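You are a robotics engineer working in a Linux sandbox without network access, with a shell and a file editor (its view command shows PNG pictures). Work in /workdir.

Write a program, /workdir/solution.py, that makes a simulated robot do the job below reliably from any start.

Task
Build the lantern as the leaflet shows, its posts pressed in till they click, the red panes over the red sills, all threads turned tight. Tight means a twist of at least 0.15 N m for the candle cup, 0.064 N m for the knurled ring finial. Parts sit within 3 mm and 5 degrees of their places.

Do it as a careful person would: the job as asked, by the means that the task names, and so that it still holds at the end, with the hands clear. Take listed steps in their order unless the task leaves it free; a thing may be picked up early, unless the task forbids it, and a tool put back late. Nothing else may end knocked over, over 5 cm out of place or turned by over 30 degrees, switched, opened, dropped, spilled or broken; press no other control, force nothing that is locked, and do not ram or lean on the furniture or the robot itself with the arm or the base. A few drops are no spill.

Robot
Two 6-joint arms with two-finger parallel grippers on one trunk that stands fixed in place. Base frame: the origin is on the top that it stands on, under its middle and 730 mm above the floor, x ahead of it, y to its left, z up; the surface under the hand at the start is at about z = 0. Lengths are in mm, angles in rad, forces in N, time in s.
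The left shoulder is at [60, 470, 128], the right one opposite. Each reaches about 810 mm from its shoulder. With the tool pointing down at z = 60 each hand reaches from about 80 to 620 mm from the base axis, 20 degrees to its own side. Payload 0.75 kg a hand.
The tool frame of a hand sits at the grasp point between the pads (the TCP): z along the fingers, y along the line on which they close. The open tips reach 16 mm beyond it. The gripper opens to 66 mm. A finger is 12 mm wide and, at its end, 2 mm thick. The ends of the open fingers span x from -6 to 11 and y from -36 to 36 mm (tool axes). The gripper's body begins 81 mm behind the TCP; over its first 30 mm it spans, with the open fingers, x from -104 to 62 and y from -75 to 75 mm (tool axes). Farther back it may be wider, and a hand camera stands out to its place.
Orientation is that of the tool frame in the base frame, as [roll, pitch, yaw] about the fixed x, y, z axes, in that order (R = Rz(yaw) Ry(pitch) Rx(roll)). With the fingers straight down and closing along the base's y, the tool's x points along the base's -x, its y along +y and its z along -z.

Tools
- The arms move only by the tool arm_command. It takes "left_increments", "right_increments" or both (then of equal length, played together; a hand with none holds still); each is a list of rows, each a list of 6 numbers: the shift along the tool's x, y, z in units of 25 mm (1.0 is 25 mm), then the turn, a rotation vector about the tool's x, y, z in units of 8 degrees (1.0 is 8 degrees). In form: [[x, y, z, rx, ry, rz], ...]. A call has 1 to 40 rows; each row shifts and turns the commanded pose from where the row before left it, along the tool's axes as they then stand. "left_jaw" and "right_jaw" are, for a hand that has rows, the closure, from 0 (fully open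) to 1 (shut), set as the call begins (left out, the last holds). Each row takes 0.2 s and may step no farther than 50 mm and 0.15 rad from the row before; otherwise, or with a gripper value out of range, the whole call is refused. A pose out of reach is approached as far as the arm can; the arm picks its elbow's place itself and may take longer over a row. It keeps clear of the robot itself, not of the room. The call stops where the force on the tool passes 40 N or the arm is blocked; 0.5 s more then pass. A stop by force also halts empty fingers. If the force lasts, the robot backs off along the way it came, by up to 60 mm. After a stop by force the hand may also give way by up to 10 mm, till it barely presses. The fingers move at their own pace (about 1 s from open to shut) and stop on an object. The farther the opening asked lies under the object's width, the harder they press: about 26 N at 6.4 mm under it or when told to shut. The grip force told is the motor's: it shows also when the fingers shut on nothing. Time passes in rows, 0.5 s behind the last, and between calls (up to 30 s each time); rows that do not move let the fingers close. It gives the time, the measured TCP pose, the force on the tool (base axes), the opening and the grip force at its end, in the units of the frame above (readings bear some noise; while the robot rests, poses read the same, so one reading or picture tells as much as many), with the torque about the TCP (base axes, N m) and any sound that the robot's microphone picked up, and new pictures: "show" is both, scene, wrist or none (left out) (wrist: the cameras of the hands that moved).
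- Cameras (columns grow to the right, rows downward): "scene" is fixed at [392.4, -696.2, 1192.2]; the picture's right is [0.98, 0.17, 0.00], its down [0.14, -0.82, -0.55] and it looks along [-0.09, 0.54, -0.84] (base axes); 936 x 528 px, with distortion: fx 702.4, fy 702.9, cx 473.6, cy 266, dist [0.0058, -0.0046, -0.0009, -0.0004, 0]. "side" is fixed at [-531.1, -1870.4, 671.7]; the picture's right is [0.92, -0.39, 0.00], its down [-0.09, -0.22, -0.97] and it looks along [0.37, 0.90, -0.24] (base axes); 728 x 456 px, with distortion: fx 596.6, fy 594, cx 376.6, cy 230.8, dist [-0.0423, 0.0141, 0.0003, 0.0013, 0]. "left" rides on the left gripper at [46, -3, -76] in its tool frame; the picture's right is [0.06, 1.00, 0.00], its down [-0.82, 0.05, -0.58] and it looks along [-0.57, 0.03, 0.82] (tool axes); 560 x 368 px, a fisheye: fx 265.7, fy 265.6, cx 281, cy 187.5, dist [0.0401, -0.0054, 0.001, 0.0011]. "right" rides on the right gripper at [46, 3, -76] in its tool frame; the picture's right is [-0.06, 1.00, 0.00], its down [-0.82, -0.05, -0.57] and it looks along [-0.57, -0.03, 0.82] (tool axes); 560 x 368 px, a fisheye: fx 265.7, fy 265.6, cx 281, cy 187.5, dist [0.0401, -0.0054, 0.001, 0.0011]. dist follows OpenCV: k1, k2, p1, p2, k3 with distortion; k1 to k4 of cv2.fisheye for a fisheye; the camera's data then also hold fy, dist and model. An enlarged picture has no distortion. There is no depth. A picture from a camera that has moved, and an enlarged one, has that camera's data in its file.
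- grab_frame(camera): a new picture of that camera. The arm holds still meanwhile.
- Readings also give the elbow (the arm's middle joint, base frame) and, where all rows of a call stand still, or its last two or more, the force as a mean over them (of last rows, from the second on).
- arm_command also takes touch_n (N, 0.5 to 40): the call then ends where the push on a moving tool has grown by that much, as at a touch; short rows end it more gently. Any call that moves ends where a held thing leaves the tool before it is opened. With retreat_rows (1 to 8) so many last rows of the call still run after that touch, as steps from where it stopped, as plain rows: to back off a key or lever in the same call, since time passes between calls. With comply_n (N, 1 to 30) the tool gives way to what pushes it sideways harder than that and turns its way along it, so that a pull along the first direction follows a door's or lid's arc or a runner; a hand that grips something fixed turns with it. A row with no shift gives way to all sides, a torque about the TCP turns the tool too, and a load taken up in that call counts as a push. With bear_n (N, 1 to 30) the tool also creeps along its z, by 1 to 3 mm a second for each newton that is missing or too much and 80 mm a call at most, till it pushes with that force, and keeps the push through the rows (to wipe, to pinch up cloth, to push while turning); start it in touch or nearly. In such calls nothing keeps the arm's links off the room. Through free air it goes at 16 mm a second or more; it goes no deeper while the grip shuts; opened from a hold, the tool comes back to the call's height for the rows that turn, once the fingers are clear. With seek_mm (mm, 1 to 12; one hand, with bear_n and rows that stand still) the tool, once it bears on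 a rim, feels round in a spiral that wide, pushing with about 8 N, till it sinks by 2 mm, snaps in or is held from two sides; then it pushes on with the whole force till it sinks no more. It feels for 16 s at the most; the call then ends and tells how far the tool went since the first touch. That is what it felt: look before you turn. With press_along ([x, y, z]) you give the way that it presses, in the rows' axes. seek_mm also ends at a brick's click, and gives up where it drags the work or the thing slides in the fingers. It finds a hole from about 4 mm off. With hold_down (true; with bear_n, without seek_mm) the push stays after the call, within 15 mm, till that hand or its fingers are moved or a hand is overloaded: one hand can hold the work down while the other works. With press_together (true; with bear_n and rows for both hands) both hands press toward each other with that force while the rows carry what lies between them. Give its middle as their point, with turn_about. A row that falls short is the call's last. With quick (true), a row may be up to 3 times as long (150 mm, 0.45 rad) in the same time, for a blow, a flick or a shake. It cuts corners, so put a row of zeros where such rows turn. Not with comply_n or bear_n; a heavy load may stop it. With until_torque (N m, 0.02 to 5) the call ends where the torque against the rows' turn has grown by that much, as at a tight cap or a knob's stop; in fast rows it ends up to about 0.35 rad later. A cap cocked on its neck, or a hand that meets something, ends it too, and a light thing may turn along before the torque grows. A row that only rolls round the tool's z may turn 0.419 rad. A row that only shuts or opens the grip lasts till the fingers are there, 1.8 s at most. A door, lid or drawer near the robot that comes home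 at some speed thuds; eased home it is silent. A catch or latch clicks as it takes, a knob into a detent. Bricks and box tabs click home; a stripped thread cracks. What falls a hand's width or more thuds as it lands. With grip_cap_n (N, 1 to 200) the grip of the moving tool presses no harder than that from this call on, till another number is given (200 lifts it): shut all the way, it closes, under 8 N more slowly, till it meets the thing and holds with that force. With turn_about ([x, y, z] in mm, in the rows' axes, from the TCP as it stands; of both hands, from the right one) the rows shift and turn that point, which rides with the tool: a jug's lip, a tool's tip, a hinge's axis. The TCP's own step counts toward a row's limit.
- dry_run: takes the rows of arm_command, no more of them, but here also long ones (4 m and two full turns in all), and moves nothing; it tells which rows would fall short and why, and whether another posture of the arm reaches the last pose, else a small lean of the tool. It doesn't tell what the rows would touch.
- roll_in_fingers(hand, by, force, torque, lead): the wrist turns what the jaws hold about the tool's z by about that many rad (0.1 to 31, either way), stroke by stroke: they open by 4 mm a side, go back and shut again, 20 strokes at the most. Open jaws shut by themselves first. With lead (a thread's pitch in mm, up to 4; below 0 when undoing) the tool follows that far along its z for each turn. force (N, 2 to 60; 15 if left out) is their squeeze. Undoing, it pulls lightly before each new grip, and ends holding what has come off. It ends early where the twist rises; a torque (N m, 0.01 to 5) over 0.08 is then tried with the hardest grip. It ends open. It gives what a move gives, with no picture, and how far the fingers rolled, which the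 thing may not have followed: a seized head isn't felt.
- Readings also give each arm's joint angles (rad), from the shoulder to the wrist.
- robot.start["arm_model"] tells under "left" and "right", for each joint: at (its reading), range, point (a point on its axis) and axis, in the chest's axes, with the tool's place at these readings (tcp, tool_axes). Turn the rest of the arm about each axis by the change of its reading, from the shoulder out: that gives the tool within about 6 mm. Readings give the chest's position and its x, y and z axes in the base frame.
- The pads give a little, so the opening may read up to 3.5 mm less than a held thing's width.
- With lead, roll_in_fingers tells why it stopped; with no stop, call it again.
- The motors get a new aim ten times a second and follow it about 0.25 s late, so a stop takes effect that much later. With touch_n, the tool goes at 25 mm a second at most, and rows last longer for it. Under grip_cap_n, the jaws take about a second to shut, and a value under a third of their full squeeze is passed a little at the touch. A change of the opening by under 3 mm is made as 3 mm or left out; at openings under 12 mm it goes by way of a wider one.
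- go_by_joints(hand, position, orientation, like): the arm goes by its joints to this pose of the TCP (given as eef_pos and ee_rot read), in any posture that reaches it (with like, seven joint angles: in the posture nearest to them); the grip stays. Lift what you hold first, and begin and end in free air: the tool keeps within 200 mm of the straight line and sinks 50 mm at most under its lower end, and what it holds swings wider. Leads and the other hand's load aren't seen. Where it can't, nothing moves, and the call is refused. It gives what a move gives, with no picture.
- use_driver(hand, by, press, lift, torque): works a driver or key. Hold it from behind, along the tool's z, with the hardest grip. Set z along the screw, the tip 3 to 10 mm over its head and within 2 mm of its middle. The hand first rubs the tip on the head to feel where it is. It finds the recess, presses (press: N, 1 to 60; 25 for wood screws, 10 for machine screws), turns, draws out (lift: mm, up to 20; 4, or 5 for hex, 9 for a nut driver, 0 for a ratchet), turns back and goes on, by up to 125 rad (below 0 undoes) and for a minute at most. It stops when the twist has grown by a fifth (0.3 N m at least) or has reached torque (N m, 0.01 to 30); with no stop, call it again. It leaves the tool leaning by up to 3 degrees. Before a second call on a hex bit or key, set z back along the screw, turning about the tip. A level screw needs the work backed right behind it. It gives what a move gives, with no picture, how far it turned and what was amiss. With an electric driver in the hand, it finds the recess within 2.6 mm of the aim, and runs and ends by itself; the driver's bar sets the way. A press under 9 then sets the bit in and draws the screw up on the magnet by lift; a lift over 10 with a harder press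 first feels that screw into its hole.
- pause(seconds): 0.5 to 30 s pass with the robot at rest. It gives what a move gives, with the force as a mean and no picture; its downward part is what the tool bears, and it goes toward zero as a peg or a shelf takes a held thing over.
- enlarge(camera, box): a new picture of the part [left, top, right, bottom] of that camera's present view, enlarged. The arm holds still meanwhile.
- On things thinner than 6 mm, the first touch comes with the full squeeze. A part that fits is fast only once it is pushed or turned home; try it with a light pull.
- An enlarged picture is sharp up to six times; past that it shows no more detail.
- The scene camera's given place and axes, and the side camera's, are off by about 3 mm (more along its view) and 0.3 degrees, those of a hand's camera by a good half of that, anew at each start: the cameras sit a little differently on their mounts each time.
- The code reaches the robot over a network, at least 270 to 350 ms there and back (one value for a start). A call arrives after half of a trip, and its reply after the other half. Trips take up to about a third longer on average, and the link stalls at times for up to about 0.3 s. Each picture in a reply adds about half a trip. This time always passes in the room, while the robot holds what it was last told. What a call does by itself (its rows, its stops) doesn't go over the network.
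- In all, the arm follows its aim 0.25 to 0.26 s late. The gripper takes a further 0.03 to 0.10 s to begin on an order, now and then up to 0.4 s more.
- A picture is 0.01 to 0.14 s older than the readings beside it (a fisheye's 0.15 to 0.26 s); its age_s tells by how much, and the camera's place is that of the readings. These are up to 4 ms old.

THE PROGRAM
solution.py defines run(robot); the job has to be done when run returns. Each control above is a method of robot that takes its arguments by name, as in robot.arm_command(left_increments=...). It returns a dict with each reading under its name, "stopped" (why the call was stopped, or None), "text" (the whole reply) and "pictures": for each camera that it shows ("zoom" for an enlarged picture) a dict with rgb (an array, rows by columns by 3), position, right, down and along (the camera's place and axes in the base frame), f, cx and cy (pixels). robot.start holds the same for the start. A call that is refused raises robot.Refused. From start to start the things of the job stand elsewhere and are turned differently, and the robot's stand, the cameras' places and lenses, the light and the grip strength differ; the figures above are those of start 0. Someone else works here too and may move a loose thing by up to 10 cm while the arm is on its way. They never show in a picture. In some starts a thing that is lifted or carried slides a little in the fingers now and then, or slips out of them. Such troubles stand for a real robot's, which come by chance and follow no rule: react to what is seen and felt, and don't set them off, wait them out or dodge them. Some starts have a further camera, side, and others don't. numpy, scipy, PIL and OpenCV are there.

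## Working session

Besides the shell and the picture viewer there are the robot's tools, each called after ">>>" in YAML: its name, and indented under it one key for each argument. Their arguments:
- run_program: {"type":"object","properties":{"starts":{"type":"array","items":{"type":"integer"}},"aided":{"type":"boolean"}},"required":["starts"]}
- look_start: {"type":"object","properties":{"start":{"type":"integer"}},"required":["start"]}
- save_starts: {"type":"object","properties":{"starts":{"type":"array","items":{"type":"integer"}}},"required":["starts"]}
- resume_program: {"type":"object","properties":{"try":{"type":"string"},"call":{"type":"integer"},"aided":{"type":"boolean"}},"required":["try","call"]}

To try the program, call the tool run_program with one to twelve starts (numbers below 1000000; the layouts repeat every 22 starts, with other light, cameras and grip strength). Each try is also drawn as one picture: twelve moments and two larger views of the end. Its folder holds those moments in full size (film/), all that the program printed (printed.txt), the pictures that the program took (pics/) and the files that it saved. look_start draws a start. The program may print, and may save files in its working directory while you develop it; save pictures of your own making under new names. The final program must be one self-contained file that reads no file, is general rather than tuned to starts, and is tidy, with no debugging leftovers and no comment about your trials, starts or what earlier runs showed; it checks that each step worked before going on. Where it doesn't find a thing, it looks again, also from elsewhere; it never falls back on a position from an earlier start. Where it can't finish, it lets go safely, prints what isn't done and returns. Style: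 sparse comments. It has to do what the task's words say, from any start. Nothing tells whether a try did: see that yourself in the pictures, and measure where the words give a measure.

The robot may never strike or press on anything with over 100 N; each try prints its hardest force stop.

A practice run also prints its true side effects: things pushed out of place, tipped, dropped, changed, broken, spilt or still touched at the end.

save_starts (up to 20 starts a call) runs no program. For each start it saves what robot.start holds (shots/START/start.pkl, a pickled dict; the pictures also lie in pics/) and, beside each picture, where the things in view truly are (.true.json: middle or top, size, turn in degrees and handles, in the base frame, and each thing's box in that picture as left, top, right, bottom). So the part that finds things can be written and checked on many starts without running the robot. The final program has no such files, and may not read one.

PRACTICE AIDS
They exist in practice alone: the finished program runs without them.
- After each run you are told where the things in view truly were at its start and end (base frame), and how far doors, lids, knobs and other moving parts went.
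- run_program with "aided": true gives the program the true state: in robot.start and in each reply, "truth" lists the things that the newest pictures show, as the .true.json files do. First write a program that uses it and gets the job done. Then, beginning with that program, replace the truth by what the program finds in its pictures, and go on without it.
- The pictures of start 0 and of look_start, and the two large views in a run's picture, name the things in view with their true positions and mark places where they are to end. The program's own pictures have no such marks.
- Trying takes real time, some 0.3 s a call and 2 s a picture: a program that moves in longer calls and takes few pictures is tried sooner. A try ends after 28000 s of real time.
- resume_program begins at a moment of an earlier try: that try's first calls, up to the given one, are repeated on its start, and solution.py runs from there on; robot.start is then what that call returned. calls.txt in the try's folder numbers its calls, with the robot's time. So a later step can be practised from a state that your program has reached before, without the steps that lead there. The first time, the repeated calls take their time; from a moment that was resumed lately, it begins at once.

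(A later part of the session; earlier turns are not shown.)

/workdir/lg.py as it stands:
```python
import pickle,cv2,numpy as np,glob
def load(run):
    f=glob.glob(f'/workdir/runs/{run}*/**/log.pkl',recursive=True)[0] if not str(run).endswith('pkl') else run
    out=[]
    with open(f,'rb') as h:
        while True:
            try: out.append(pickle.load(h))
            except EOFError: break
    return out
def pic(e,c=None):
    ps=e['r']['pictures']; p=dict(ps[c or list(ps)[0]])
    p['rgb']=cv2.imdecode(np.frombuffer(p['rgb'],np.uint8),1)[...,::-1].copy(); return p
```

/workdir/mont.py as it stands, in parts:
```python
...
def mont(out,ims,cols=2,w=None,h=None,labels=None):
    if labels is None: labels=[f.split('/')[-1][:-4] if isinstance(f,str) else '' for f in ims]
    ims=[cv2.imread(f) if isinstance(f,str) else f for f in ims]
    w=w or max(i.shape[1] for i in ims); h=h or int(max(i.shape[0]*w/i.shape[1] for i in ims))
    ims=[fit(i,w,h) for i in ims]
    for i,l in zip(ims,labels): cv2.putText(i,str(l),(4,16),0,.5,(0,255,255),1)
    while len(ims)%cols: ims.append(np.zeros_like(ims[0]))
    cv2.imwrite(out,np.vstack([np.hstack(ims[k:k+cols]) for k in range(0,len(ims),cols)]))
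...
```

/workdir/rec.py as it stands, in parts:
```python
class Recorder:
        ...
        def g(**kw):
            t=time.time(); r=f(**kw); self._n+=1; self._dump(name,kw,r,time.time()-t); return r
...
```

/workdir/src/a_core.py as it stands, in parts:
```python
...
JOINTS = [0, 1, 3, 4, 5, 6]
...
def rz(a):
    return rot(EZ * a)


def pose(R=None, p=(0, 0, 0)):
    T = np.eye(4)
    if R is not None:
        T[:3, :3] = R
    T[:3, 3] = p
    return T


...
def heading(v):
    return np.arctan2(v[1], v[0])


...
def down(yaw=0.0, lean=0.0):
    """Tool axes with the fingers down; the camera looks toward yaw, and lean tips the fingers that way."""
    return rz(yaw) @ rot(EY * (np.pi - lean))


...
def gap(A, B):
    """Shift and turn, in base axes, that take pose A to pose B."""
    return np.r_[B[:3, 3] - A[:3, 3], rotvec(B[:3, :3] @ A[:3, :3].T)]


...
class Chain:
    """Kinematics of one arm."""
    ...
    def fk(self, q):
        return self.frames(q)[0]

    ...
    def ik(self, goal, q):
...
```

View /workdir/v/a.png

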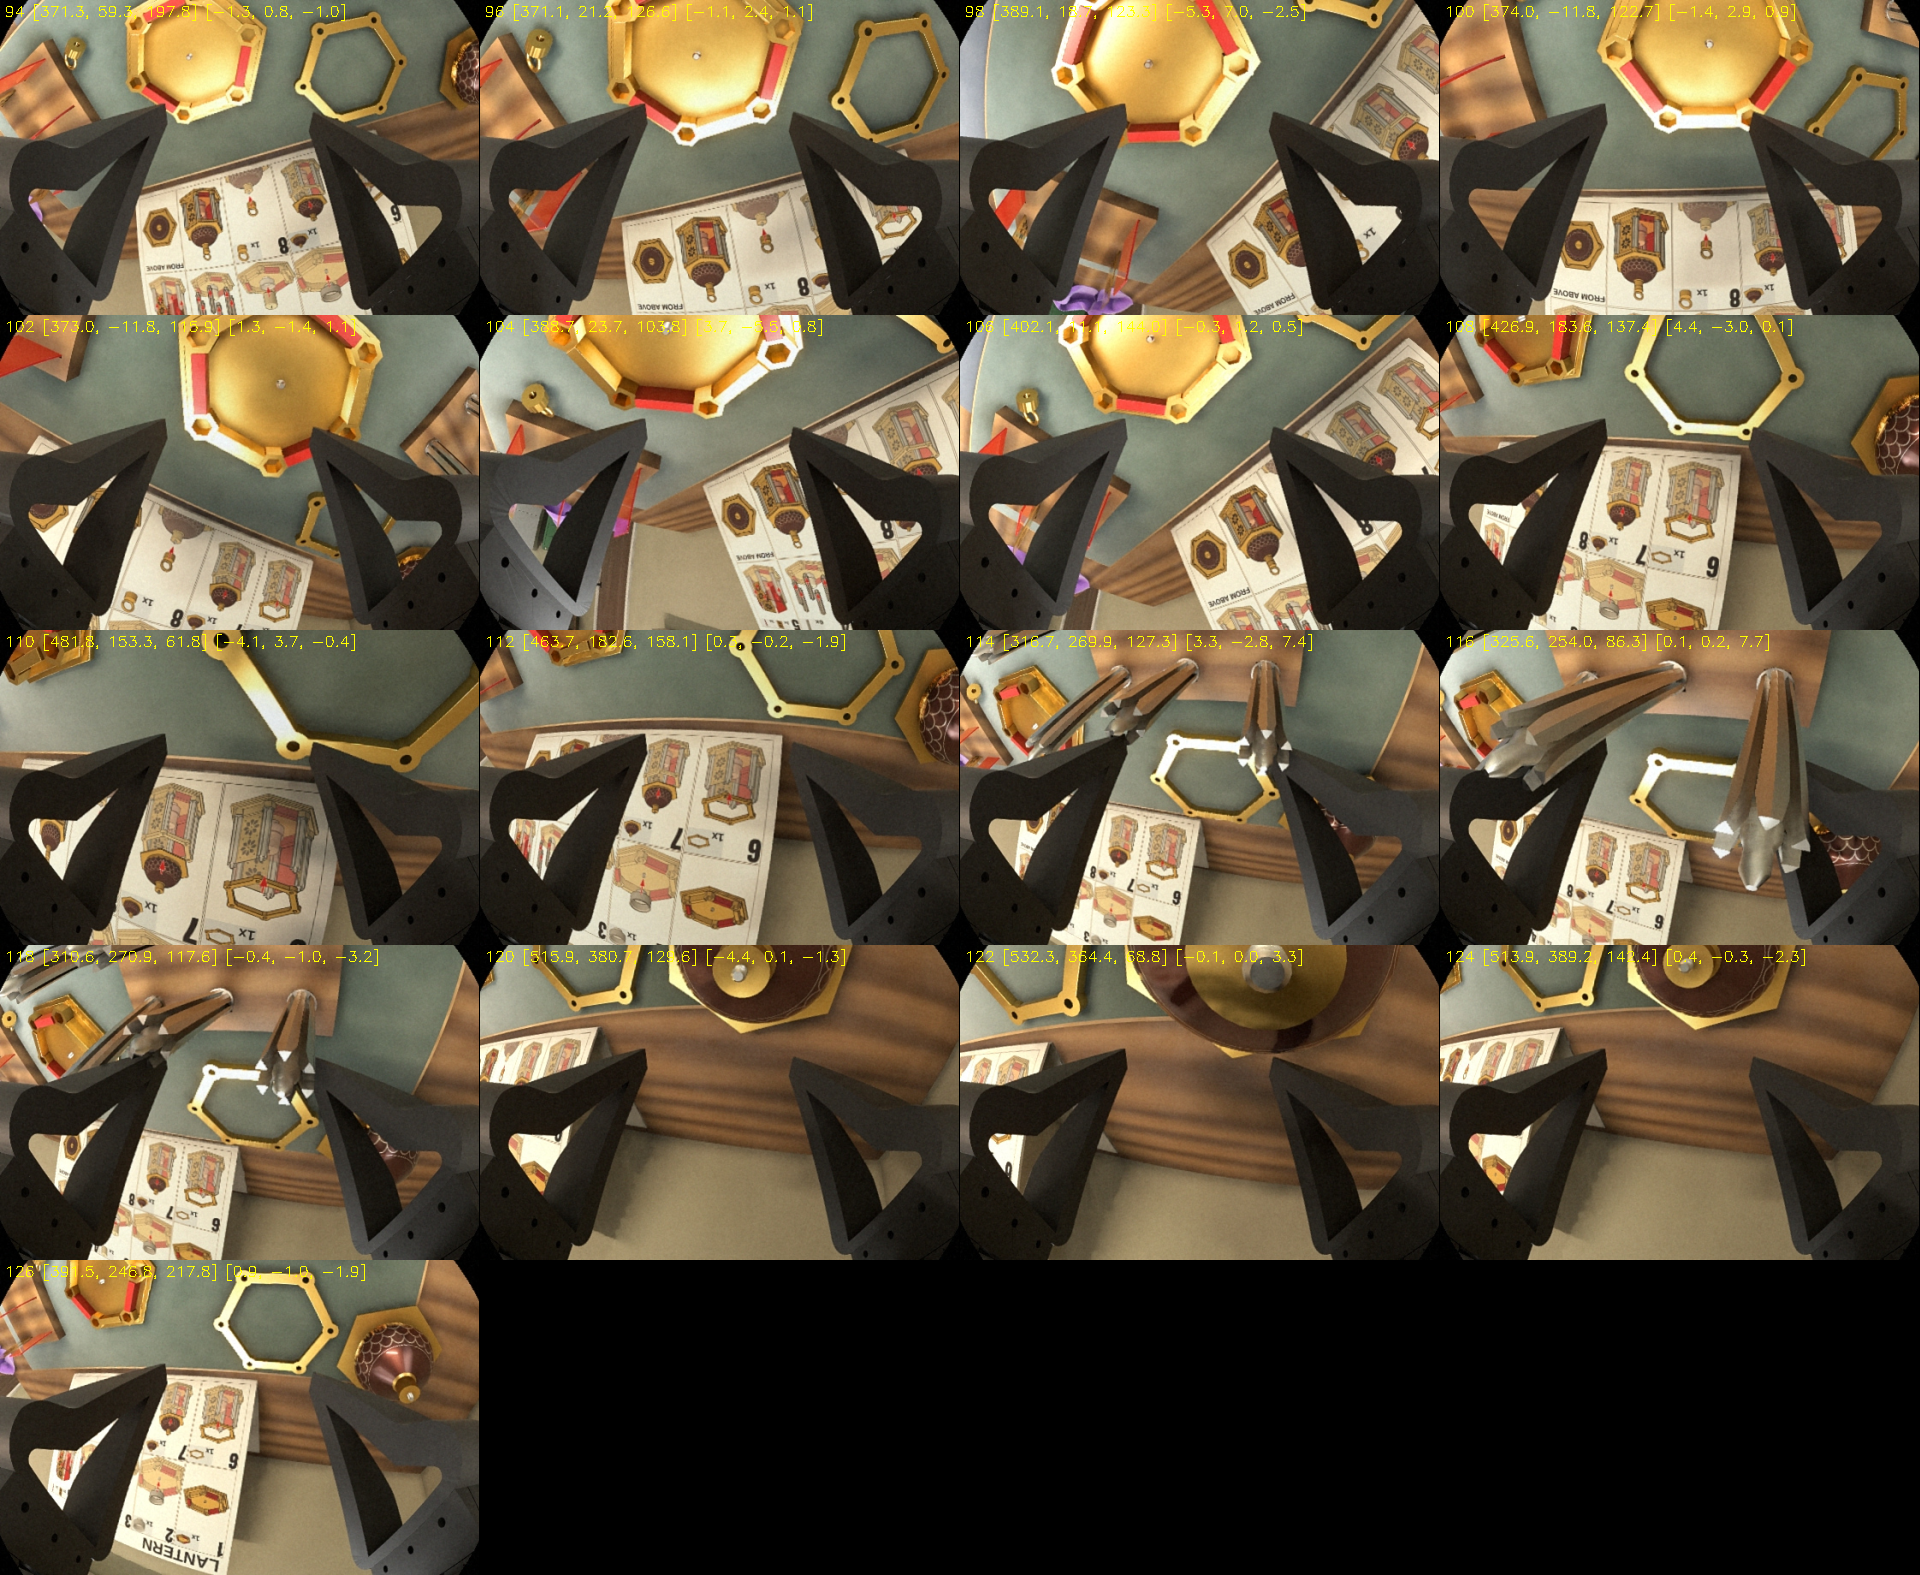

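```bash
cd /workdir; cat > t1.py <<'E'
from lg import *; from mont import *
import sys; sys.path.insert(0,'src')
from a_core import *
np.set_printoptions(precision=1,suppress=True,linewidth=200)
L=load('005'); s=L[0]['r']
def rd(r,h): return pose(Rotation.from_euler('xyz',r[h+'_ee_rot']).as_matrix(),r[h+'_eef_pos'])
ch=Chain(s['arm_model']['left'],pose(np.array(s['chest axes']).T,s['chest position']))
q0=ch.ik(pose(down(-0.5),[370,60,200]),ch.q0)
print(q0*1000)
for e in L[2:]:
    if e['name']!='arm_command': continue
    r=e['r']; q=np.array(r['left_joint angles'])[JOINTS]; T=e['note'][2]
    qc=ch.ik(T,q)
    if e['n']<94: print(e['n'],(qc-q0)*1000,(q-q0)*1000, np.array(r['left_contact_force']))
    else: print(e['n'],r['stopped'],gap(T,rd(r,'left'))*[1,1,1,1000,1000,1000], 'fk',gap(ch.fk(q),rd(r,'left'))*[1,1,1,1000,1000,1000],len(e['kw']['left_increments']),r['clock'])
print(L[104]['r']['text'])
E
python3 t1.py
```

```text
[ 923.2  606.9  765.7    0.2 1769.8  422.5]
2 [-0. -0.  0.  0. -0.  0.] [-1.2 -9.9 -1.7 -2.2  5.2  3.5] [-3.8  6.3 -2.6]
4 [ 4. -0.  0.  0. -0.  0.] [ 1.8 -9.9 -1.7 -2.2  5.2  3.5] [-3.5  4.9 -2.1]
5 [ 8. -0.  0.  0. -0.  0.] [ 6.8 -9.9 -1.7 -2.2  3.2  3.5] [-3.2  4.6 -2. ]
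6 [12. -0.  0.  0. -0.  0.] [10.8 -9.9  0.3 -2.2  3.2  3.5] [-2.6  4.6 -1.1]
7 [16. -0.  0.  0. -0.  0.] [13.8 -9.9  0.3 -2.2  3.2  3.5] [-2.3  3.2 -0.9]
8 [30. -0.  0.  0. -0.  0.] [29.8 -7.9 -1.7 -2.2  3.2  3.5] [-4.1  6.6 -2. ]
9 [60. -0.  0. -0. -0.  0.] [57.8 -4.9 -6.7 -2.2  3.2  1.5] [-2.7  4.5 -1.2]
10 [50. -0.  0.  0. -0.  0.] [53.8 -4.9 -8.7 -2.2  3.2 -0.5] [-1.2  0.9  0.2]
11 [40. -0.  0.  0. -0.  0.] [43.8 -2.9 -8.7 -2.2  5.2 -1.5] [-4.6  5.8 -2.7]
12 [30. -0.  0.  0. -0.  0.] [32.8 -2.9 -9.7 -2.2  5.2 -1.5] [-0.4 -0.4  1.3]
13 [20. -0.  0.  0. -0.  0.] [22.8 -2.9 -9.7 -2.2  5.2 -1.5] [ 0.8 -0.5  1.5]
14 [10. -0.  0.  0. -0.  0.] [13.8 -2.9 -9.7 -2.2  5.2 -1.5] [-1.1  0.4  1. ]
15 [ 0. -0.  0.  0. -0.  0.] [ 5.8 -0.9 -9.7 -2.2  5.2 -1.5] [-0.7 -0.3  1.6]
16 [-10.  -0.   0.   0.  -0.   0.] [-3.2 -0.9 -9.7 -2.2  5.2 -0.5] [-0.8  0.2 -0.7]
17 [-30.  -0.   0.   0.  -0.   0.] [-24.2  -0.9 -11.7  -2.2   5.2  -0.5] [ 0.1 -1.7  2. ]
18 [ 0. -0.  0. -0. -0.  0.] [-0.2 -0.9 -9.7 -2.2  5.2 -0.5] [-0.8  1.1 -0.1]
19 [ 0.  4.  0. -0. -0.  0.] [-0.2 -2.9 -1.7 -2.2 -3.8 -0.5] [ 1.6 -2.1  1.8]
20 [ 0.  8.  0. -0. -0.  0.] [-0.2  0.1 -2.7 -2.2  0.2 -0.5] [-4.4  6.3 -3. ]
21 [ 0. 12.  0. -0. -0. -0.] [-0.2  2.1 -2.7 -2.2 -1.8 -0.5] [0.1 0.8 1.6]
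22 [ 0. 16.  0. -0. -0.  0.] [-0.2  7.1 -2.7 -2.2 -1.8 -0.5] [-1.5  3.5 -1.3]
23 [ 0. 30.  0.  0. -0.  0.] [-0.2 16.1 -2.7 -2.2 -1.8  1.5] [ 1.  -0.6  1.7]
24 [ 0. 60.  0.  0. -0.  0.] [-0.2 56.1 -9.7 -2.2  5.2  1.5] [-5.7  6.4 -2.9]
25 [-0. 50.  0. -0. -0. -0.] [-0.2 56.1 -9.7  1.8  5.2  1.5] [-3.2  3.  -2.1]
26 [-0. 40.  0. -0. -0. -0.] [ -0.2  56.1 -11.7   1.8   7.2   1.5] [-0.1  0.5 -0.4]
27 [ 0. 30.  0.  0. -0.  0.] [ -0.2  56.1 -11.7  -0.2   8.2  -0.5] [ 4.9 -6.1  1.8]
28 [-0. 20.  0. -0. -0. -0.] [ -0.2  56.1 -11.7   1.8   8.2   1.5] [ 3.1 -3.5  0.2]
29 [ 0. 10.  0.  0. -0.  0.] [ -0.2  51.1 -18.7   1.8  12.2  -0.5] [ 4.7 -5.5  1.1]
30 [ 0. -0.  0.  0. -0.  0.] [ -0.2  39.1 -16.7   1.8  12.2  -0.5] [ 4.8 -5.6  1.4]
31 [  0. -10.   0.   0.  -0.   0.] [ -0.2  27.1 -15.7   2.8  10.2  -0.5] [ 3.2 -3.8  1.2]
32 [  0. -30.   0.   0.  -0.   0.] [-0.2  0.1 -8.7  2.8  3.2 -0.5] [ 5.2 -8.   2.7]
33 [-0. -0.  0. -0. -0. -0.] [ -0.2   2.1 -13.7   2.8   8.2  -0.5] [-3.6  3.5 -2.5]
34 [-0. -0.  4. -0. -0. -0.] [-0.2  0.1 -9.7  2.8  7.2 -0.5] [ 1.7 -1.9  2.1]
35 [ 0. -0.  8. -0. -0. -0.] [-0.2  0.1  4.3  1.8 -1.8 -0.5] [ 1.3 -1.2  0.7]
36 [ 0. -0. 12. -0. -0. -0.] [-0.2  0.1  4.3  1.8 -1.8 -0.5] [ 1.5 -2.2  0.7]
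37 [-0. -0. 16. -0. -0. -0.] [-0.2  0.1 11.3  1.8  2.2 -0.5] [-1.1  4.  -1.7]
38 [-0. -0. 30. -0. -0. -0.] [-0.2  0.1 16.3  1.8  2.2 -0.5] [ 1.7 -2.   1.7]
39 [-0. -0. 60. -0. -0. -0.] [-0.2  0.1 46.3  1.8  3.2 -0.5] [ 1.4 -1.4  2.5]
40 [-0. -0. 50.  0. -0. -0.] [-0.2  0.1 47.3  1.8  3.2 -0.5] [-0.7  2.9 -0.8]
41 [ 0. -0. 40. -0. -0.  0.] [-0.2  0.1 32.3 -0.2  5.2 -0.5] [-3.8  5.5 -2.6]
42 [ 0. -0. 30. -0. -0. -0.] [-0.2  2.1 16.3 -0.2  7.2 -0.5] [0.  1.6 1.3]
43 [ 0. -0. 20. -0. -0. -0.] [-0.2  2.1  4.3 -0.2  8.2 -0.5] [-5.2  6.6 -3.3]
44 [ 0. -0. 10.  0. -0.  0.] [-0.2  2.1  2.3 -0.2  7.2 -0.5] [-3.9  5.7 -2.6]
45 [-0. -0.  0.  0. -0. -0.] [-0.2  2.1  2.3  2.8  3.2 -0.5] [-1.7  1.7 -0.6]
46 [  0.  -0. -10.   0.  -0.   0.] [-0.2  2.1 -2.7  1.8  0.2 -0.5] [-1.3  4.8 -2.6]
47 [  0.  -0. -30.   0.  -0.   0.] [ -0.2   4.1 -25.7   2.8   2.2  -0.5] [-1.6  1.5 -0.7]
48 [ 0. -0.  0. -0. -0. -0.] [-0.2  2.1 -9.7  2.8 -3.8 -0.5] [ 1.3 -2.3  0.7]
49 [ 0. -0.  0.  4. -0.  0.] [-0.2  2.1 -9.7  2.8 -3.8 -0.5] [ 1.7 -2.   0.7]
50 [ 0. -0.  0.  8. -0.  0.] [ -0.2   2.1 -11.7   2.8  -1.8  -0.5] [-0.5  0.8 -0.8]
51 [-0. -0.  0. 12. -0. -0.] [ -0.2   4.1 -13.7  11.8   7.2  -0.5] [-1.6  3.3 -1.3]
52 [ 0. -0.  0. 16. -0.  0.] [ -0.2   4.1 -13.7  11.8   7.2  -0.5] [-1.9  3.5 -0.7]
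53 [-0. -0.  0. 30. -0. -0.] [ -0.2   4.1 -16.7  30.8   7.2  -0.5] [-4.7  6.8 -4.1]
54 [-0. -0.  0. 60. -0. -0.] [ -0.2   2.1 -15.7  57.8   3.2  -0.5] [ 0.4 -2.1  2.1]
55 [-0. -0.  0. 50. -0. -0.] [ -0.2   4.1 -15.7  57.8   3.2  -0.5] [ 1.8 -2.   2.5]
56 [-0. -0.  0. 40. -0. -0.] [ -0.2   2.1 -15.7  43.8   3.2  -0.5] [ 0.4 -1.6  2.4]
57 [-0. -0.  0. 30. -0. -0.] [-0.2  2.1 -6.7 34.8  2.2 -1.5] [ 0.3 -0.5  0.7]
58 [-0. -0.  0. 20. -0. -0.] [-0.2  4.1 -9.7 25.8  7.2 -1.5] [-1.5  1.4 -0.5]
59 [ 0. -0.  0. 10. -0.  0.] [-0.2  2.1 -1.7 16.8 -1.8 -3.5] [ 2.5 -3.7  2.7]
60 [ 0. -0.  0. -0. -0.  0.] [-0.2  2.1 -2.7  6.8 -1.8 -1.5] [ 1.4 -1.8  1.4]
61 [  0.  -0.   0. -10.  -0.   0.] [-0.2  2.1 -2.7 -2.2 -1.8 -3.5] [ 1.2 -1.4  1.5]
62 [  0.   0.  -0. -30.   0.   0.] [ -0.2   2.1  -2.7 -21.2  -1.8  -1.5] [ 1.5 -2.6  0.7]
63 [-0. -0.  0.  0. -0. -0.] [-0.2  4.1 -8.7  1.8  5.2 -1.5] [-2.   3.6 -1.7]
64 [ 0. -0.  0. -0.  4. -0.] [-0.2  4.1 -8.7  1.8  5.2 -1.5] [-3.4  3.2 -2.2]
65 [-0. -0.  0. -0.  8. -0.] [ -0.2   4.1 -11.7   1.8  10.2  -1.5] [-1.2  3.3 -1.6]
66 [ 0. -0.  0. -0. 12. -0.] [-0.2  4.1 -8.7  1.8 12.2 -1.5] [-4.4  4.8 -2.4]
67 [ 0. -0.  0. -0. 16. -0.] [-0.2  2.1 -9.7  1.8 14.2 -1.5] [-0.4  0.5 -0.6]
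68 [-0. -0.  0. -0. 30. -0.] [ -0.2   4.1 -13.7   1.8  35.2  -1.5] [-3.1  4.7 -1.5]
69 [-0. -0.  0. -0. 60. -0.] [ -0.2   4.1 -13.7   1.8  59.2  -1.5] [-2.   1.4 -0.6]
70 [-0. -0.  0. -0. 50. -0.] [ -0.2   6.1 -18.7   1.8  56.2  -1.5] [ 1.7 -1.6  1.5]
71 [ 0. -0.  0. -0. 40. -0.] [ -0.2   4.1 -11.7  -0.2  43.2  -1.5] [ 2.6 -2.3  1.1]
72 [-0. -0.  0.  0. 30. -0.] [ -0.2   6.1 -11.7   4.8  43.2  -1.5] [-3.   4.4 -3.6]
73 [-0. -0.  0.  0. 20. -0.] [ -0.2   6.1 -11.7   2.8  33.2  -1.5] [-3.9  5.1 -2.6]
74 [-0. -0.  0.  0. 10. -0.] [ -0.2   6.1 -11.7   1.8  22.2  -1.5] [-2.5  2.3  0.3]
75 [-0. -0.  0. -0. -0. -0.] [ -0.2   6.1 -11.7   4.8   5.2  -1.5] [ 0.6 -1.3  2.3]
76 [ -0.  -0.   0.   0. -10.  -0.] [ -0.2   6.1 -11.7   4.8   3.2  -1.5] [-3.   4.  -1.9]
77 [  0.  -0.   0.  -0. -30.   0.] [ -0.2   4.1  -4.7   1.8 -31.8  -1.5] [ 3.  -3.4  3.3]
78 [-0. -0.  0. -0. -0. -0.] [-0.2  6.1 -6.7  1.8  0.2 -1.5] [-2.6  4.7 -2.8]
79 [ 0. -0.  0. -0. -0.  4.] [-0.2  6.1 -6.7  1.8  0.2 -1.5] [-3.7  3.3 -2.7]
80 [ 0. -0.  0. -0. -0.  8.] [-0.2  4.1 -4.7 -0.2  0.2  1.5] [ 1.7 -2.9  1.7]
81 [ 0. -0.  0. -0. -0. 12.] [-0.2  4.1 -4.7 -0.2  0.2  1.5] [ 1.7 -0.6  0.6]
82 [ 0. -0.  0. -0. -0. 16.] [-0.2  4.1 -4.7  2.8  0.2  8.5] [ 0.8 -1.1  1.7]
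83 [ 0. -0.  0. -0. -0. 30.] [-0.2  4.1 -4.7  1.8  0.2 20.5] [ 2.4 -2.3  1.6]
84 [ 0. -0.  0. -0. -0. 60.] [-0.2  4.1 -4.7  1.8  0.2 53.5] [ 1.8 -1.3  1.5]
85 [-0. -0.  0.  0. -0. 50.] [-0.2  4.1 -1.7  1.8 -4.8 53.5] [ 3.1 -3.4  2.4]
86 [-0. -0.  0.  0. -0. 40.] [-0.2  4.1 -1.7  1.8 -4.8 48.5] [-0.5  2.1 -0.5]
87 [-0. -0.  0.  0. -0. 30.] [-0.2  4.1 -1.7  1.8 -4.8 34.5] [-0.9  1.7 -1.1]
88 [-0. -0.  0.  0. -0. 20.] [-0.2  4.1 -1.7  1.8 -4.8 22.5] [-1.4  1.5 -1.1]
89 [-0. -0.  0.  0. -0. 10.] [-0.2  4.1 -1.7 -0.2 -4.8 15.5] [-1.   0.3 -1.3]
90 [ 0. -0.  0.  0. -0.  0.] [-1.2  4.1 -1.7  2.8 -3.8  1.5] [-0.9  1.  -1. ]
91 [ -0.  -0.   0.   0.  -0. -10.] [-1.2  4.1 -1.7  2.8 -4.8 -3.5] [-0.8  1.4 -1.2]
92 [  0.  -0.   0.   0.  -0. -30.] [ -1.2   4.1  -1.7   2.8  -4.8 -28.5] [-2.6  1.7 -1. ]
93 [ 0. -0.  0. -0. -0.  0.] [-1.2  4.1 -1.7  1.8 -4.8 -3.5] [-1.3  2.7 -0.5]
94 None [ 1.3 -0.7 -2.2 -1.4  0.8 -2.6] fk [ 0.2  0.3 -0.6  1.5  0.8  0.1] 2 119.0
96 None [  1.1   1.2   6.6 -10.2  -7.   -0.6] fk [ 0.1  0.3 -0.8  0.6  0.8  0.7] 6 121.8
98 None [-0.9 -1.3  3.3 -8.7 -5.1  2.4] fk [ 0.5  0.4  0.1  1.8 -0.3 -0.1] 8 125.0
100 None [   4.     8.2    2.7   -7.1   -4.3 -205.6] fk [ 0.4  0.  -0.  -0.7 -0.8  0.3] 13 128.7
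102 None [   3.     8.2   -4.1    2.5    7.1 -203.4] fk [ 0.1 -0.1  0.4 -0.6 -0.6  1.3] 7 131.6
104 None [   8.7    3.7  -16.2   20.2   21.3 -195.7] fk [-0.   0.2 -0.9  1.   0.8 -1. ] 16 136.4
106 None [   2.1   11.1   -6.  -266.7 -206.9 -198.2] fk [ 0.2  0.3 -0.2 -1.8  0.3  1.1] 9 139.1
108 None [  26.9   13.6  -62.6 -234.9 -168.5 -205.1] fk [ 0.   0.3  0.3  0.7  1.1 -0.4] 10 142.7
110 None [  41.8  -16.7  -38.2 -247.4 -184.3 -198.9] fk [ 0.1  0.6 -0.9  0.2  2.   0.4] 7 145.6
112 None [  23.7   12.6  -61.9 -240.7 -160.6 -198.9] fk [ 0.5  0.1 -0.6 -0.1 -0.6  0.5] 7 148.5
114 None [  46.7   39.9  -92.7 -259.6 -200.2 -193. ] fk [ 0.1  0.2 -0.4  1.7  0.1 -0.3] 11 152.3
116 None [  55.6   24.   -83.7 -268.7 -212.2 -188.5] fk [ 0.6 -0.1  0.2 -1.1 -0.5  1.5] 4 154.7
118 None [  40.6   40.9 -102.4 -244.9 -175.2 -200.8] fk [-0.4  0.1 -0.2  0.3  1.2  0.4] 4 157.0
120 None [  65.9    0.7  -90.4 -259.8 -192.4 -199.2] fk [-0.  -0.3 -0.1 -0.9  0.5 -1.9] 13 161.1
122 None [  82.3  -15.6  -81.2 -259.7 -200.1 -194. ] fk [ 0.1 -0.6  0.2 -0.6 -0.7 -0.1] 5 163.6
124 None [  63.9    9.2 -107.6 -264.2 -157.7 -197.8] fk [ 0.4 -0.   0.3 -0.  -1.5 -1.7] 6 166.3
126 None [  21.5   46.8  -82.2 -244.9 -168.8 -195.1] fk [ 0.6  0.2  0.6 -1.  -1.4  1.8] 12 170.3
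clock: 136.4
left_eef_pos: [388.7, 23.7, 103.8]
left_ee_rot: [-3.137, 0.471, 2.148]
left_contact_force: [3.7, -5.5, 0.8]
left_torque: [0.12, 0.08, 0.01]
left_grip_width: 66.0
left_grasp_force: 0.1
left_joint angles: [0.923, 0.429, 0.0, 1.459, 0.051, 0.784, -0.099]
left_elbow: [167.9, 326.9, 375.9]
right_eef_pos: [251.7, -297.3, 257.4]
right_ee_rot: [3.14, 0.003, -3.138]
right_contact_force: [2.2, 2.4, 1.2]
right_torque: [0.11, -0.05, 0.01]
right_grip_width: 66.0
right_grasp_force: 0.0
right_joint angles: [0.733, -0.332, 0.0, 1.817, 0.0, 1.655, 0.728]
right_elbow: [28.9, -497.9, 431.1]
left joints allow a turn about the tool's z of: [2.967, -3.142]
chest position: [-0.1, 0.0, 128.2]
chest axes: [[1.0, 0.0, 0.0], [0.0, 1.0, 0.0], [0.0, 0.0, 1.0]]
```

```bash
cd /workdir; cat > t2.py <<'E'
from lg import *
L=load('005')
for n in (98,100,104,106):
    e=L[n]; print(n,e['r']['stopped'],[l for l in e['r']['text'].split('\n') if not l.startswith(('right','chest'))]); print(np.round(e['kw']['left_increments'],2)[:2])
E
python3 t2.py; cat runs/005_start14/calls.txt | sed -n 95,108p
```

```text
98 None ['clock: 125.0', 'left_eef_pos: [389.1, 18.7, 123.3]', 'left_ee_rot: [3.14, 0.01, 1.944]', 'left_contact_force: [-5.3, 7.0, -2.5]', 'left_torque: [-0.09, -0.09, 0.03]', 'left_grip_width: 66.0', 'left_grasp_force: 0.1', 'left_joint angles: [0.941, 0.808, 0.0, 0.661, 0.002, 1.662, -0.257]', 'left_elbow: [212.2, 261.9, 291.9]', "left joints allow a turn about the tool's z of: [2.793, -3.316]"]
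[[-0.1   0.05  0.    0.    0.    0.72]
 [-0.09  0.06  0.    0.    0.    0.72]]
100 None ['clock: 128.7', 'left_eef_pos: [374.0, -11.8, 122.7]', 'left_ee_rot: [-3.135, 0.005, 2.936]', 'left_contact_force: [-1.4, 2.9, 0.9]', 'left_torque: [-0.1, -0.02, -0.04]', 'left_grip_width: 66.0', 'left_grasp_force: 0.1', 'left_joint angles: [0.993, 1.019, 0.0, 0.255, 0.002, 1.861, 0.787]', 'left_elbow: [217.0, 230.0, 234.9]', 'left hand out of reach, approached as far as the arm can: row 11 (row 11: the arm is stretched; short by 5.0 mm and 0.105 rad)', "left joints allow a turn about the tool's z of: [3.84, -2.269]"]
[[-0.1  -0.11  0.   -0.   -0.   -0.72]
 [-0.09 -0.12  0.   -0.    0.   -0.72]]
104 None ['clock: 136.4', 'left_eef_pos: [388.7, 23.7, 103.8]', 'left_ee_rot: [-3.137, 0.471, 2.148]', 'left_contact_force: [3.7, -5.5, 0.8]', 'left_torque: [0.12, 0.08, 0.01]', 'left_grip_width: 66.0', 'left_grasp_force: 0.1', 'left_joint angles: [0.923, 0.429, 0.0, 1.459, 0.051, 0.784, -0.099]', 'left_elbow: [167.9, 326.9, 375.9]', "left joints allow a turn about the tool's z of: [2.967, -3.142]"]
[[-0.08  0.07  0.    0.17 -0.2   0.65]
 [-0.08  0.08  0.    0.17 -0.2   0.65]]
106 None ['clock: 139.1', 'left_eef_pos: [402.1, 11.1, 144.0]', 'left_ee_rot: [-3.138, 0.037, 2.141]', 'left_contact_force: [-0.3, 1.2, 0.5]', 'left_torque: [-0.08, -0.1, -0.02]', 'left_grip_width: 66.0', 'left_grasp_force: 0.1', 'left_joint angles: [0.929, 0.965, 0.0, 0.288, 0.005, 1.854, -0.072]', 'left_elbow: [228.2, 244.9, 249.8]', 'left hand out of reach, approached as far as the arm can: row 6 (row 6: the arm is stretched; short by 6.0 mm and 0.087 rad)', "left joints allow a turn about the tool's z of: [2.967, -2.967]"]
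[[-0.2   0.   -0.06 -0.    0.72 -0.  ]
 [-0.19  0.   -0.08  0.    0.72  0.  ]]
95 119.6 s enlarge
96 121.8 s arm_command
97 122.3 s enlarge
98 125.0 s arm_command
99 125.5 s enlarge
100 128.7 s arm_command
101 129.2 s enlarge
102 131.6 s arm_command
103 132.1 s enlarge
104 136.4 s arm_command
105 136.9 s enlarge
106 139.1 s arm_command
107 139.6 s enlarge
108 142.7 s arm_command
```

```bash
cd /workdir; cat > t1.py <<'E'
from lg import *; from mont import *
import sys; sys.path.insert(0,'src')
from a_core import *
np.set_printoptions(precision=1,suppress=True,linewidth=200)
L=load('005'); s=L[0]['r']
def rd(r,h): return pose(Rotation.from_euler('xyz',r[h+'_ee_rot']).as_matrix(),r[h+'_eef_pos'])
T0=pose(down(-0.5),[370,60,200]); R=rz(heading([310,-410]))
for e in L[2:64]:
    if e['name']!='arm_command': continue
    r=e['r']; T=e['note'][2]
    f=lambda g: np.r_[g[:3]@R,g[3:]@R*1000]
    print(e['n'],f(gap(T0,T))[:3],f(gap(T0,rd(r,'left')))[:3],f(gap(T,rd(r,'left'))), np.array(r['left_contact_force'])@R, round(r['clock']-L[e['n']-1]['r'].get('clock',0),1))
E
python3 t1.py
```

```text
2 [0. 0. 0.] [-1.7  0.9  4.8] [-1.7  0.9  4.8  1.9 -5.7  4.4] [-7.3  0.8 -2.6] 2.1
4 [-0.  -2.1 -0. ] [-1.3 -0.8  4.8] [-1.3  1.3  4.8  0.6 -5.2  5.4] [-6.   0.2 -2.1] 6.4
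5 [-0.  -4.1 -0. ] [-1.5 -3.5  5.1] [-1.5  0.6  5.1  0.6 -5.2  3.4] [-5.6  0.2 -2. ] 1.2
6 [-0.  -6.2 -0. ] [-1.6 -4.9  4.8] [-1.6  1.2  4.8  0.6 -5.2  6.4] [-5.2  0.7 -1.1] 1.3
7 [-0.1 -8.2 -0. ] [-1.4 -6.7  4.9] [-1.4  1.5  4.9  0.5 -5.2  6.4] [-3.9  0.1 -0.9] 1.3
8 [ -0.2 -15.4  -0. ] [ -1.2 -14.7   4.6] [-0.9  0.8  4.6  0.5 -5.2  4.4] [-7.7  0.7 -2. ] 1.2
9 [ -0.9 -30.8  -0. ] [ -0.8 -29.1   4.3] [ 0.1  1.7  4.3  1.7 -9.   5.4] [-5.2  0.6 -1.2] 1.2
10 [ -0.6 -25.7  -0. ] [ -0.6 -26.9   4.2] [ 0.  -1.2  4.2  1.8 -9.  -3.6] [-1.4 -0.4  0.2] 1.3
11 [ -0.4 -20.6  -0. ] [ -0.5 -21.9   4.4] [-0.1 -1.4  4.4  1.9 -8.9 -4.6] [-7.4 -0.2 -2.7] 1.2
12 [ -0.2 -15.4  -0. ] [  0.1 -16.8   4.4] [ 0.3 -1.4  4.4  2.  -8.9 -3.6] [ 0.1 -0.6  1.3] 1.3
13 [ -0.1 -10.3  -0. ] [  0.1 -11.5   4.5] [ 0.2 -1.2  4.5  2.1 -8.9 -3.6] [0.9 0.3 1.5] 1.3
14 [-0.  -5.1 -0. ] [ 0.5 -6.9  4.3] [ 0.5 -1.7  4.3  2.1 -8.9 -4.6] [-1.  -0.6  1. ] 1.2
15 [-0.  0. -0.] [ 0.2 -1.7  3.9] [ 0.2 -1.7  3.9  1.4 -7.  -6.6] [-0.2 -0.7  1.6] 1.2
16 [-0.   5.1 -0. ] [0.2 2.3 3.8] [ 0.3 -2.8  3.8  1.5 -7.  -5.6] [-0.6 -0.5 -0.7] 1.3
17 [-0.2 15.4 -0. ] [ 0.5 13.3  3.8] [ 0.7 -2.1  3.8  1.6 -7.  -2.6] [ 1.4 -0.9  2. ] 1.2
18 [-0.  0. -0.] [0.2 0.9 4. ] [ 0.2  0.9  4.   2.3 -6.6  1.4] [-1.4  0.  -0.1] 1.3
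19 [ 0.3  0.  -2.1] [0.7 0.6 1.2] [  0.4   0.6   3.3   2.3 -10.6   1.4] [2.6 0.  1.8] 1.2
20 [ 0.6  0.  -4.1] [0.3 0.7 0.4] [-0.3  0.7  4.5  2.3 -9.2  0.4] [-7.7  0.3 -3. ] 1.3
21 [ 0.8  0.  -6.2] [ 0.9  0.7 -0.4] [  0.1   0.7   5.8   2.7 -14.1   0.4] [-0.6  0.6  1.6] 1.2
22 [ 1.1  0.  -8.2] [ 1.3  0.5 -2.6] [  0.2   0.5   5.6   3.3 -14.5   0.4] [-3.7  0.9 -1.3] 1.3
23 [  1.9   0.  -15.5] [ 1.8  0.6 -7.2] [ -0.1   0.6   8.3   3.2 -18.7   1.3] [1.1 0.4 1.7] 1.2
24 [  3.4   0.  -31. ] [  3.6   0.6 -26.9] [ 0.2  0.6  4.1  3.1 -7.   1.7] [-8.5 -0.7 -2.9] 1.3
25 [  2.9   0.  -25.8] [  3.7  -0.3 -26.6] [ 0.7 -0.3 -0.8 -0.5  3.5  0.9] [-4.3 -0.7 -2.1] 1.3
26 [  2.5   0.  -20.6] [  3.6   0.  -26. ] [ 1.2  0.  -5.4  0.4 11.7  0.9] [-0.5  0.2 -0.4] 1.2
27 [  1.9   0.  -15.5] [  3.4   0.3 -25.9] [  1.5   0.3 -10.4   1.3  22.1   0.9] [7.8 0.2 1.8] 1.3
28 [  1.3   0.  -10.3] [  3.4  -0.1 -25.9] [  2.1  -0.1 -15.6  -0.5  33.5   0.9] [4.7 0.4 0.2] 1.2
29 [ 0.7  0.  -5.1] [  3.5   0.2 -21. ] [  2.8   0.2 -15.9  -2.2  35.1   1.1] [7.2 0.4 1.1] 1.3
30 [-0.  0. -0.] [  2.9  -0.  -15.3] [  2.9  -0.  -15.3  -0.9  32.5   0.2] [7.4 0.5 1.4] 1.2
31 [-0.7 -0.   5.1] [ 1.8 -0.4 -9.4] [  2.6  -0.4 -14.5  -1.7  32.3   0.3] [5.  0.3 1.2] 1.3
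32 [-2.4 -0.  15.4] [ 0.6 -0.3  1.6] [  3.   -0.3 -13.8  -2.9  27.6   0.4] [ 9.5 -0.7  2.7] 1.2
33 [-0.  0. -0.] [ 0.2 -0.2  3. ] [ 0.2 -0.2  3.  -2.9 -2.4  0.4] [-5.  -0.8 -2.5] 1.3
34 [-0.6 -0.  -1.2] [ 0.3 -0.2  2.1] [ 0.9 -0.2  3.3 -2.9 -6.4 -1.6] [2.5 0.2 2.1] 1.2
35 [-1.1 -0.  -2.3] [-0.2 -0.4 -1.7] [ 1.  -0.4  0.6 -2.7 -5.9 -0.6] [1.7 0.3 0.7] 1.3
36 [-1.7 -0.  -3.5] [-0.2 -0.4 -1.7] [ 1.5 -0.4  1.8 -0.7 -9.  -0.6] [ 2.7 -0.1  0.7] 1.2
37 [-2.3 -0.  -4.7] [-1.6 -0.3 -3.6] [ 0.7 -0.3  1.1 -1.7 -3.6 -0.6] [-3.9  1.5 -1.7] 1.2
38 [-4.4 -0.  -8.8] [-2.6  0.1 -5.2] [  1.8   0.1   3.6  -2.3 -11.3  -0.6] [2.6 0.1 1.7] 1.3
39 [ -9.   -0.  -17.4] [ -7.6  -0.1 -13.4] [ 1.3 -0.1  4.  -2.4 -9.5  0. ] [2.  0.3 2.5] 1.3
40 [ -7.4  -0.  -14.5] [ -7.7  -0.1 -13.6] [-0.3 -0.1  0.9 -2.4  0.5  0. ] [-2.7  1.2 -0.8] 1.3
41 [ -5.9  -0.  -11.6] [-5.5  0.3 -9.4] [ 0.3  0.3  2.2 -0.2 -1.7  1.1] [-6.7  0.3 -2.6] 1.2
42 [-4.4 -0.  -8.8] [-3.8  0.3 -6.1] [ 0.6  0.3  2.7 -0.6 -2.9  1.3] [-1.3  1.   1.3] 1.3
43 [-2.9 -0.  -5.9] [-2.2  0.3 -3. ] [ 0.7  0.3  2.9 -0.6 -2.7 -0.6] [-8.4 -0.2 -3.3] 1.2
44 [-1.4 -0.  -2.9] [-1.7  0.4 -2.3] [-0.3  0.4  0.6  1.1  3.6 -0.6] [-6.9  0.3 -2.6] 1.3
45 [-0.  0. -0.] [-0.6 -0.3 -2.1] [-0.6 -0.3 -2.1 -3.3  8.4 -0.6] [-2.4 -0.3 -0.6] 1.2
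46 [1.4 0.  2.9] [ 0.6  0.  -1. ] [-0.8  0.  -3.9 -1.5  9.3 -0.6] [-4.6  1.9 -2.6] 1.3
47 [4.1 0.  8.9] [ 3.6 -0.2  5.3] [-0.5 -0.2 -3.6 -4.5  9.3 -1.8] [-2.2 -0.4 -0.7] 1.2
48 [-0.  0. -0.] [ 2.3 -0.6  1.6] [  2.3  -0.6   1.6  -2.3 -10.9  -1.6] [ 2.6 -0.4  0.7] 1.4
49 [-0.  -0.8  0. ] [ 2.3 -0.6  1.6] [  2.3   0.2   1.6   1.6 -10.9  -0.8] [2.6 0.1 0.7] 1.2
50 [-0.  -1.6  0. ] [ 2.2 -0.5  1.6] [  2.2   1.    1.6   5.5 -10.9  -0. ] [-0.9  0.1 -0.8] 1.3
51 [-0.  -2.4  0. ] [ 0.7 -2.3  1.9] [ 0.7  0.1  1.9  0.4 -2.9 -0.2] [-3.6  0.7 -1.3] 1.3
52 [-0.  -3.1  0. ] [ 0.7 -2.3  1.9] [ 0.7  0.9  1.9  4.3 -2.9  0.6] [-3.9  0.6 -0.7] 1.2
53 [-0.  -5.9  0.1] [ 1.1 -5.7  3. ] [ 1.1  0.2  2.9 -0.5 -5.7 -0.5] [-8.3  0.4 -4.1] 1.3
54 [ -0.1 -11.7   0.3] [  1.5 -10.6   3.1] [ 1.5  1.1  2.8  3.2 -9.3  0.9] [ 1.9 -0.9  2.1] 1.2
55 [-0.  -9.8  0.2] [  1.6 -10.8   3.1] [ 1.6 -1.1  2.9 -9.2 -8.3 -1.1] [2.7 0.2 2.5] 1.3
56 [-0.  -7.8  0.2] [ 1.8 -8.2  3.1] [ 1.8 -0.4  2.9 -2.5 -8.7 -1.4] [ 1.5 -0.6  2.4] 1.2
57 [-0.  -5.9  0.1] [ 1.2 -6.3  0.5] [ 1.2 -0.4  0.4 -3.9 -2.8 -1.5] [ 0.6 -0.1  0.7] 1.3
58 [-0.  -3.9  0. ] [ 0.2 -4.8  1.2] [ 0.2 -0.8  1.2 -5.1 -0.1 -3.5] [-2.  -0.4 -0.5] 1.3
59 [-0. -2.  0.] [ 0.8 -2.9 -0.9] [ 0.8 -0.9 -0.9 -7.3  0.  -3.6] [ 4.5 -0.2  2.7] 1.2
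60 [-0.  0. -0.] [ 0.8 -1.3 -1.1] [ 0.8 -1.3 -1.1 -6.8 -0.9 -2.6] [2.3 0.  1.4] 1.3
61 [-0.  2.  0.] [ 0.8  0.7 -1.1] [ 0.8 -1.3 -1.1 -7.5 -1.2 -4.6] [1.8 0.1 1.5] 1.2
62 [-0.   5.9  0.1] [ 1.   4.6 -0.9] [ 1.  -1.2 -1.  -8.8 -0.5 -3.4] [ 3.  -0.4  0.7] 1.3
63 [-0.  0. -0.] [ 0.4 -0.   0.7] [ 0.4 -0.   0.7 -2.3  1.2 -0.6] [-4.1  0.6 -1.7] 1.2
```

```bash
cd /workdir; cat > t1.py <<'E'
from lg import *; from mont import *
L=load('005')
mont('v/a.png',[pic(L[n])['rgb'][...,::-1] for n in (97,99,103,111,115,117)],3,560)
print({k:v for k,v in pic(L[97]).items() if k!='rgb'})
E
python3 t1.py
```

```text
{'position': array([329.1,  41.9, 202.2]), 'right': array([ 0.4265,  0.9045, -0.0067]), 'down': array([ 0.7365, -0.343 ,  0.583 ]), 'along': array([ 0.5249, -0.2536, -0.8125]), 'f': 599.0, 'cx': 282.9, 'cy': 527.8, 'age_s': 0.179}
```

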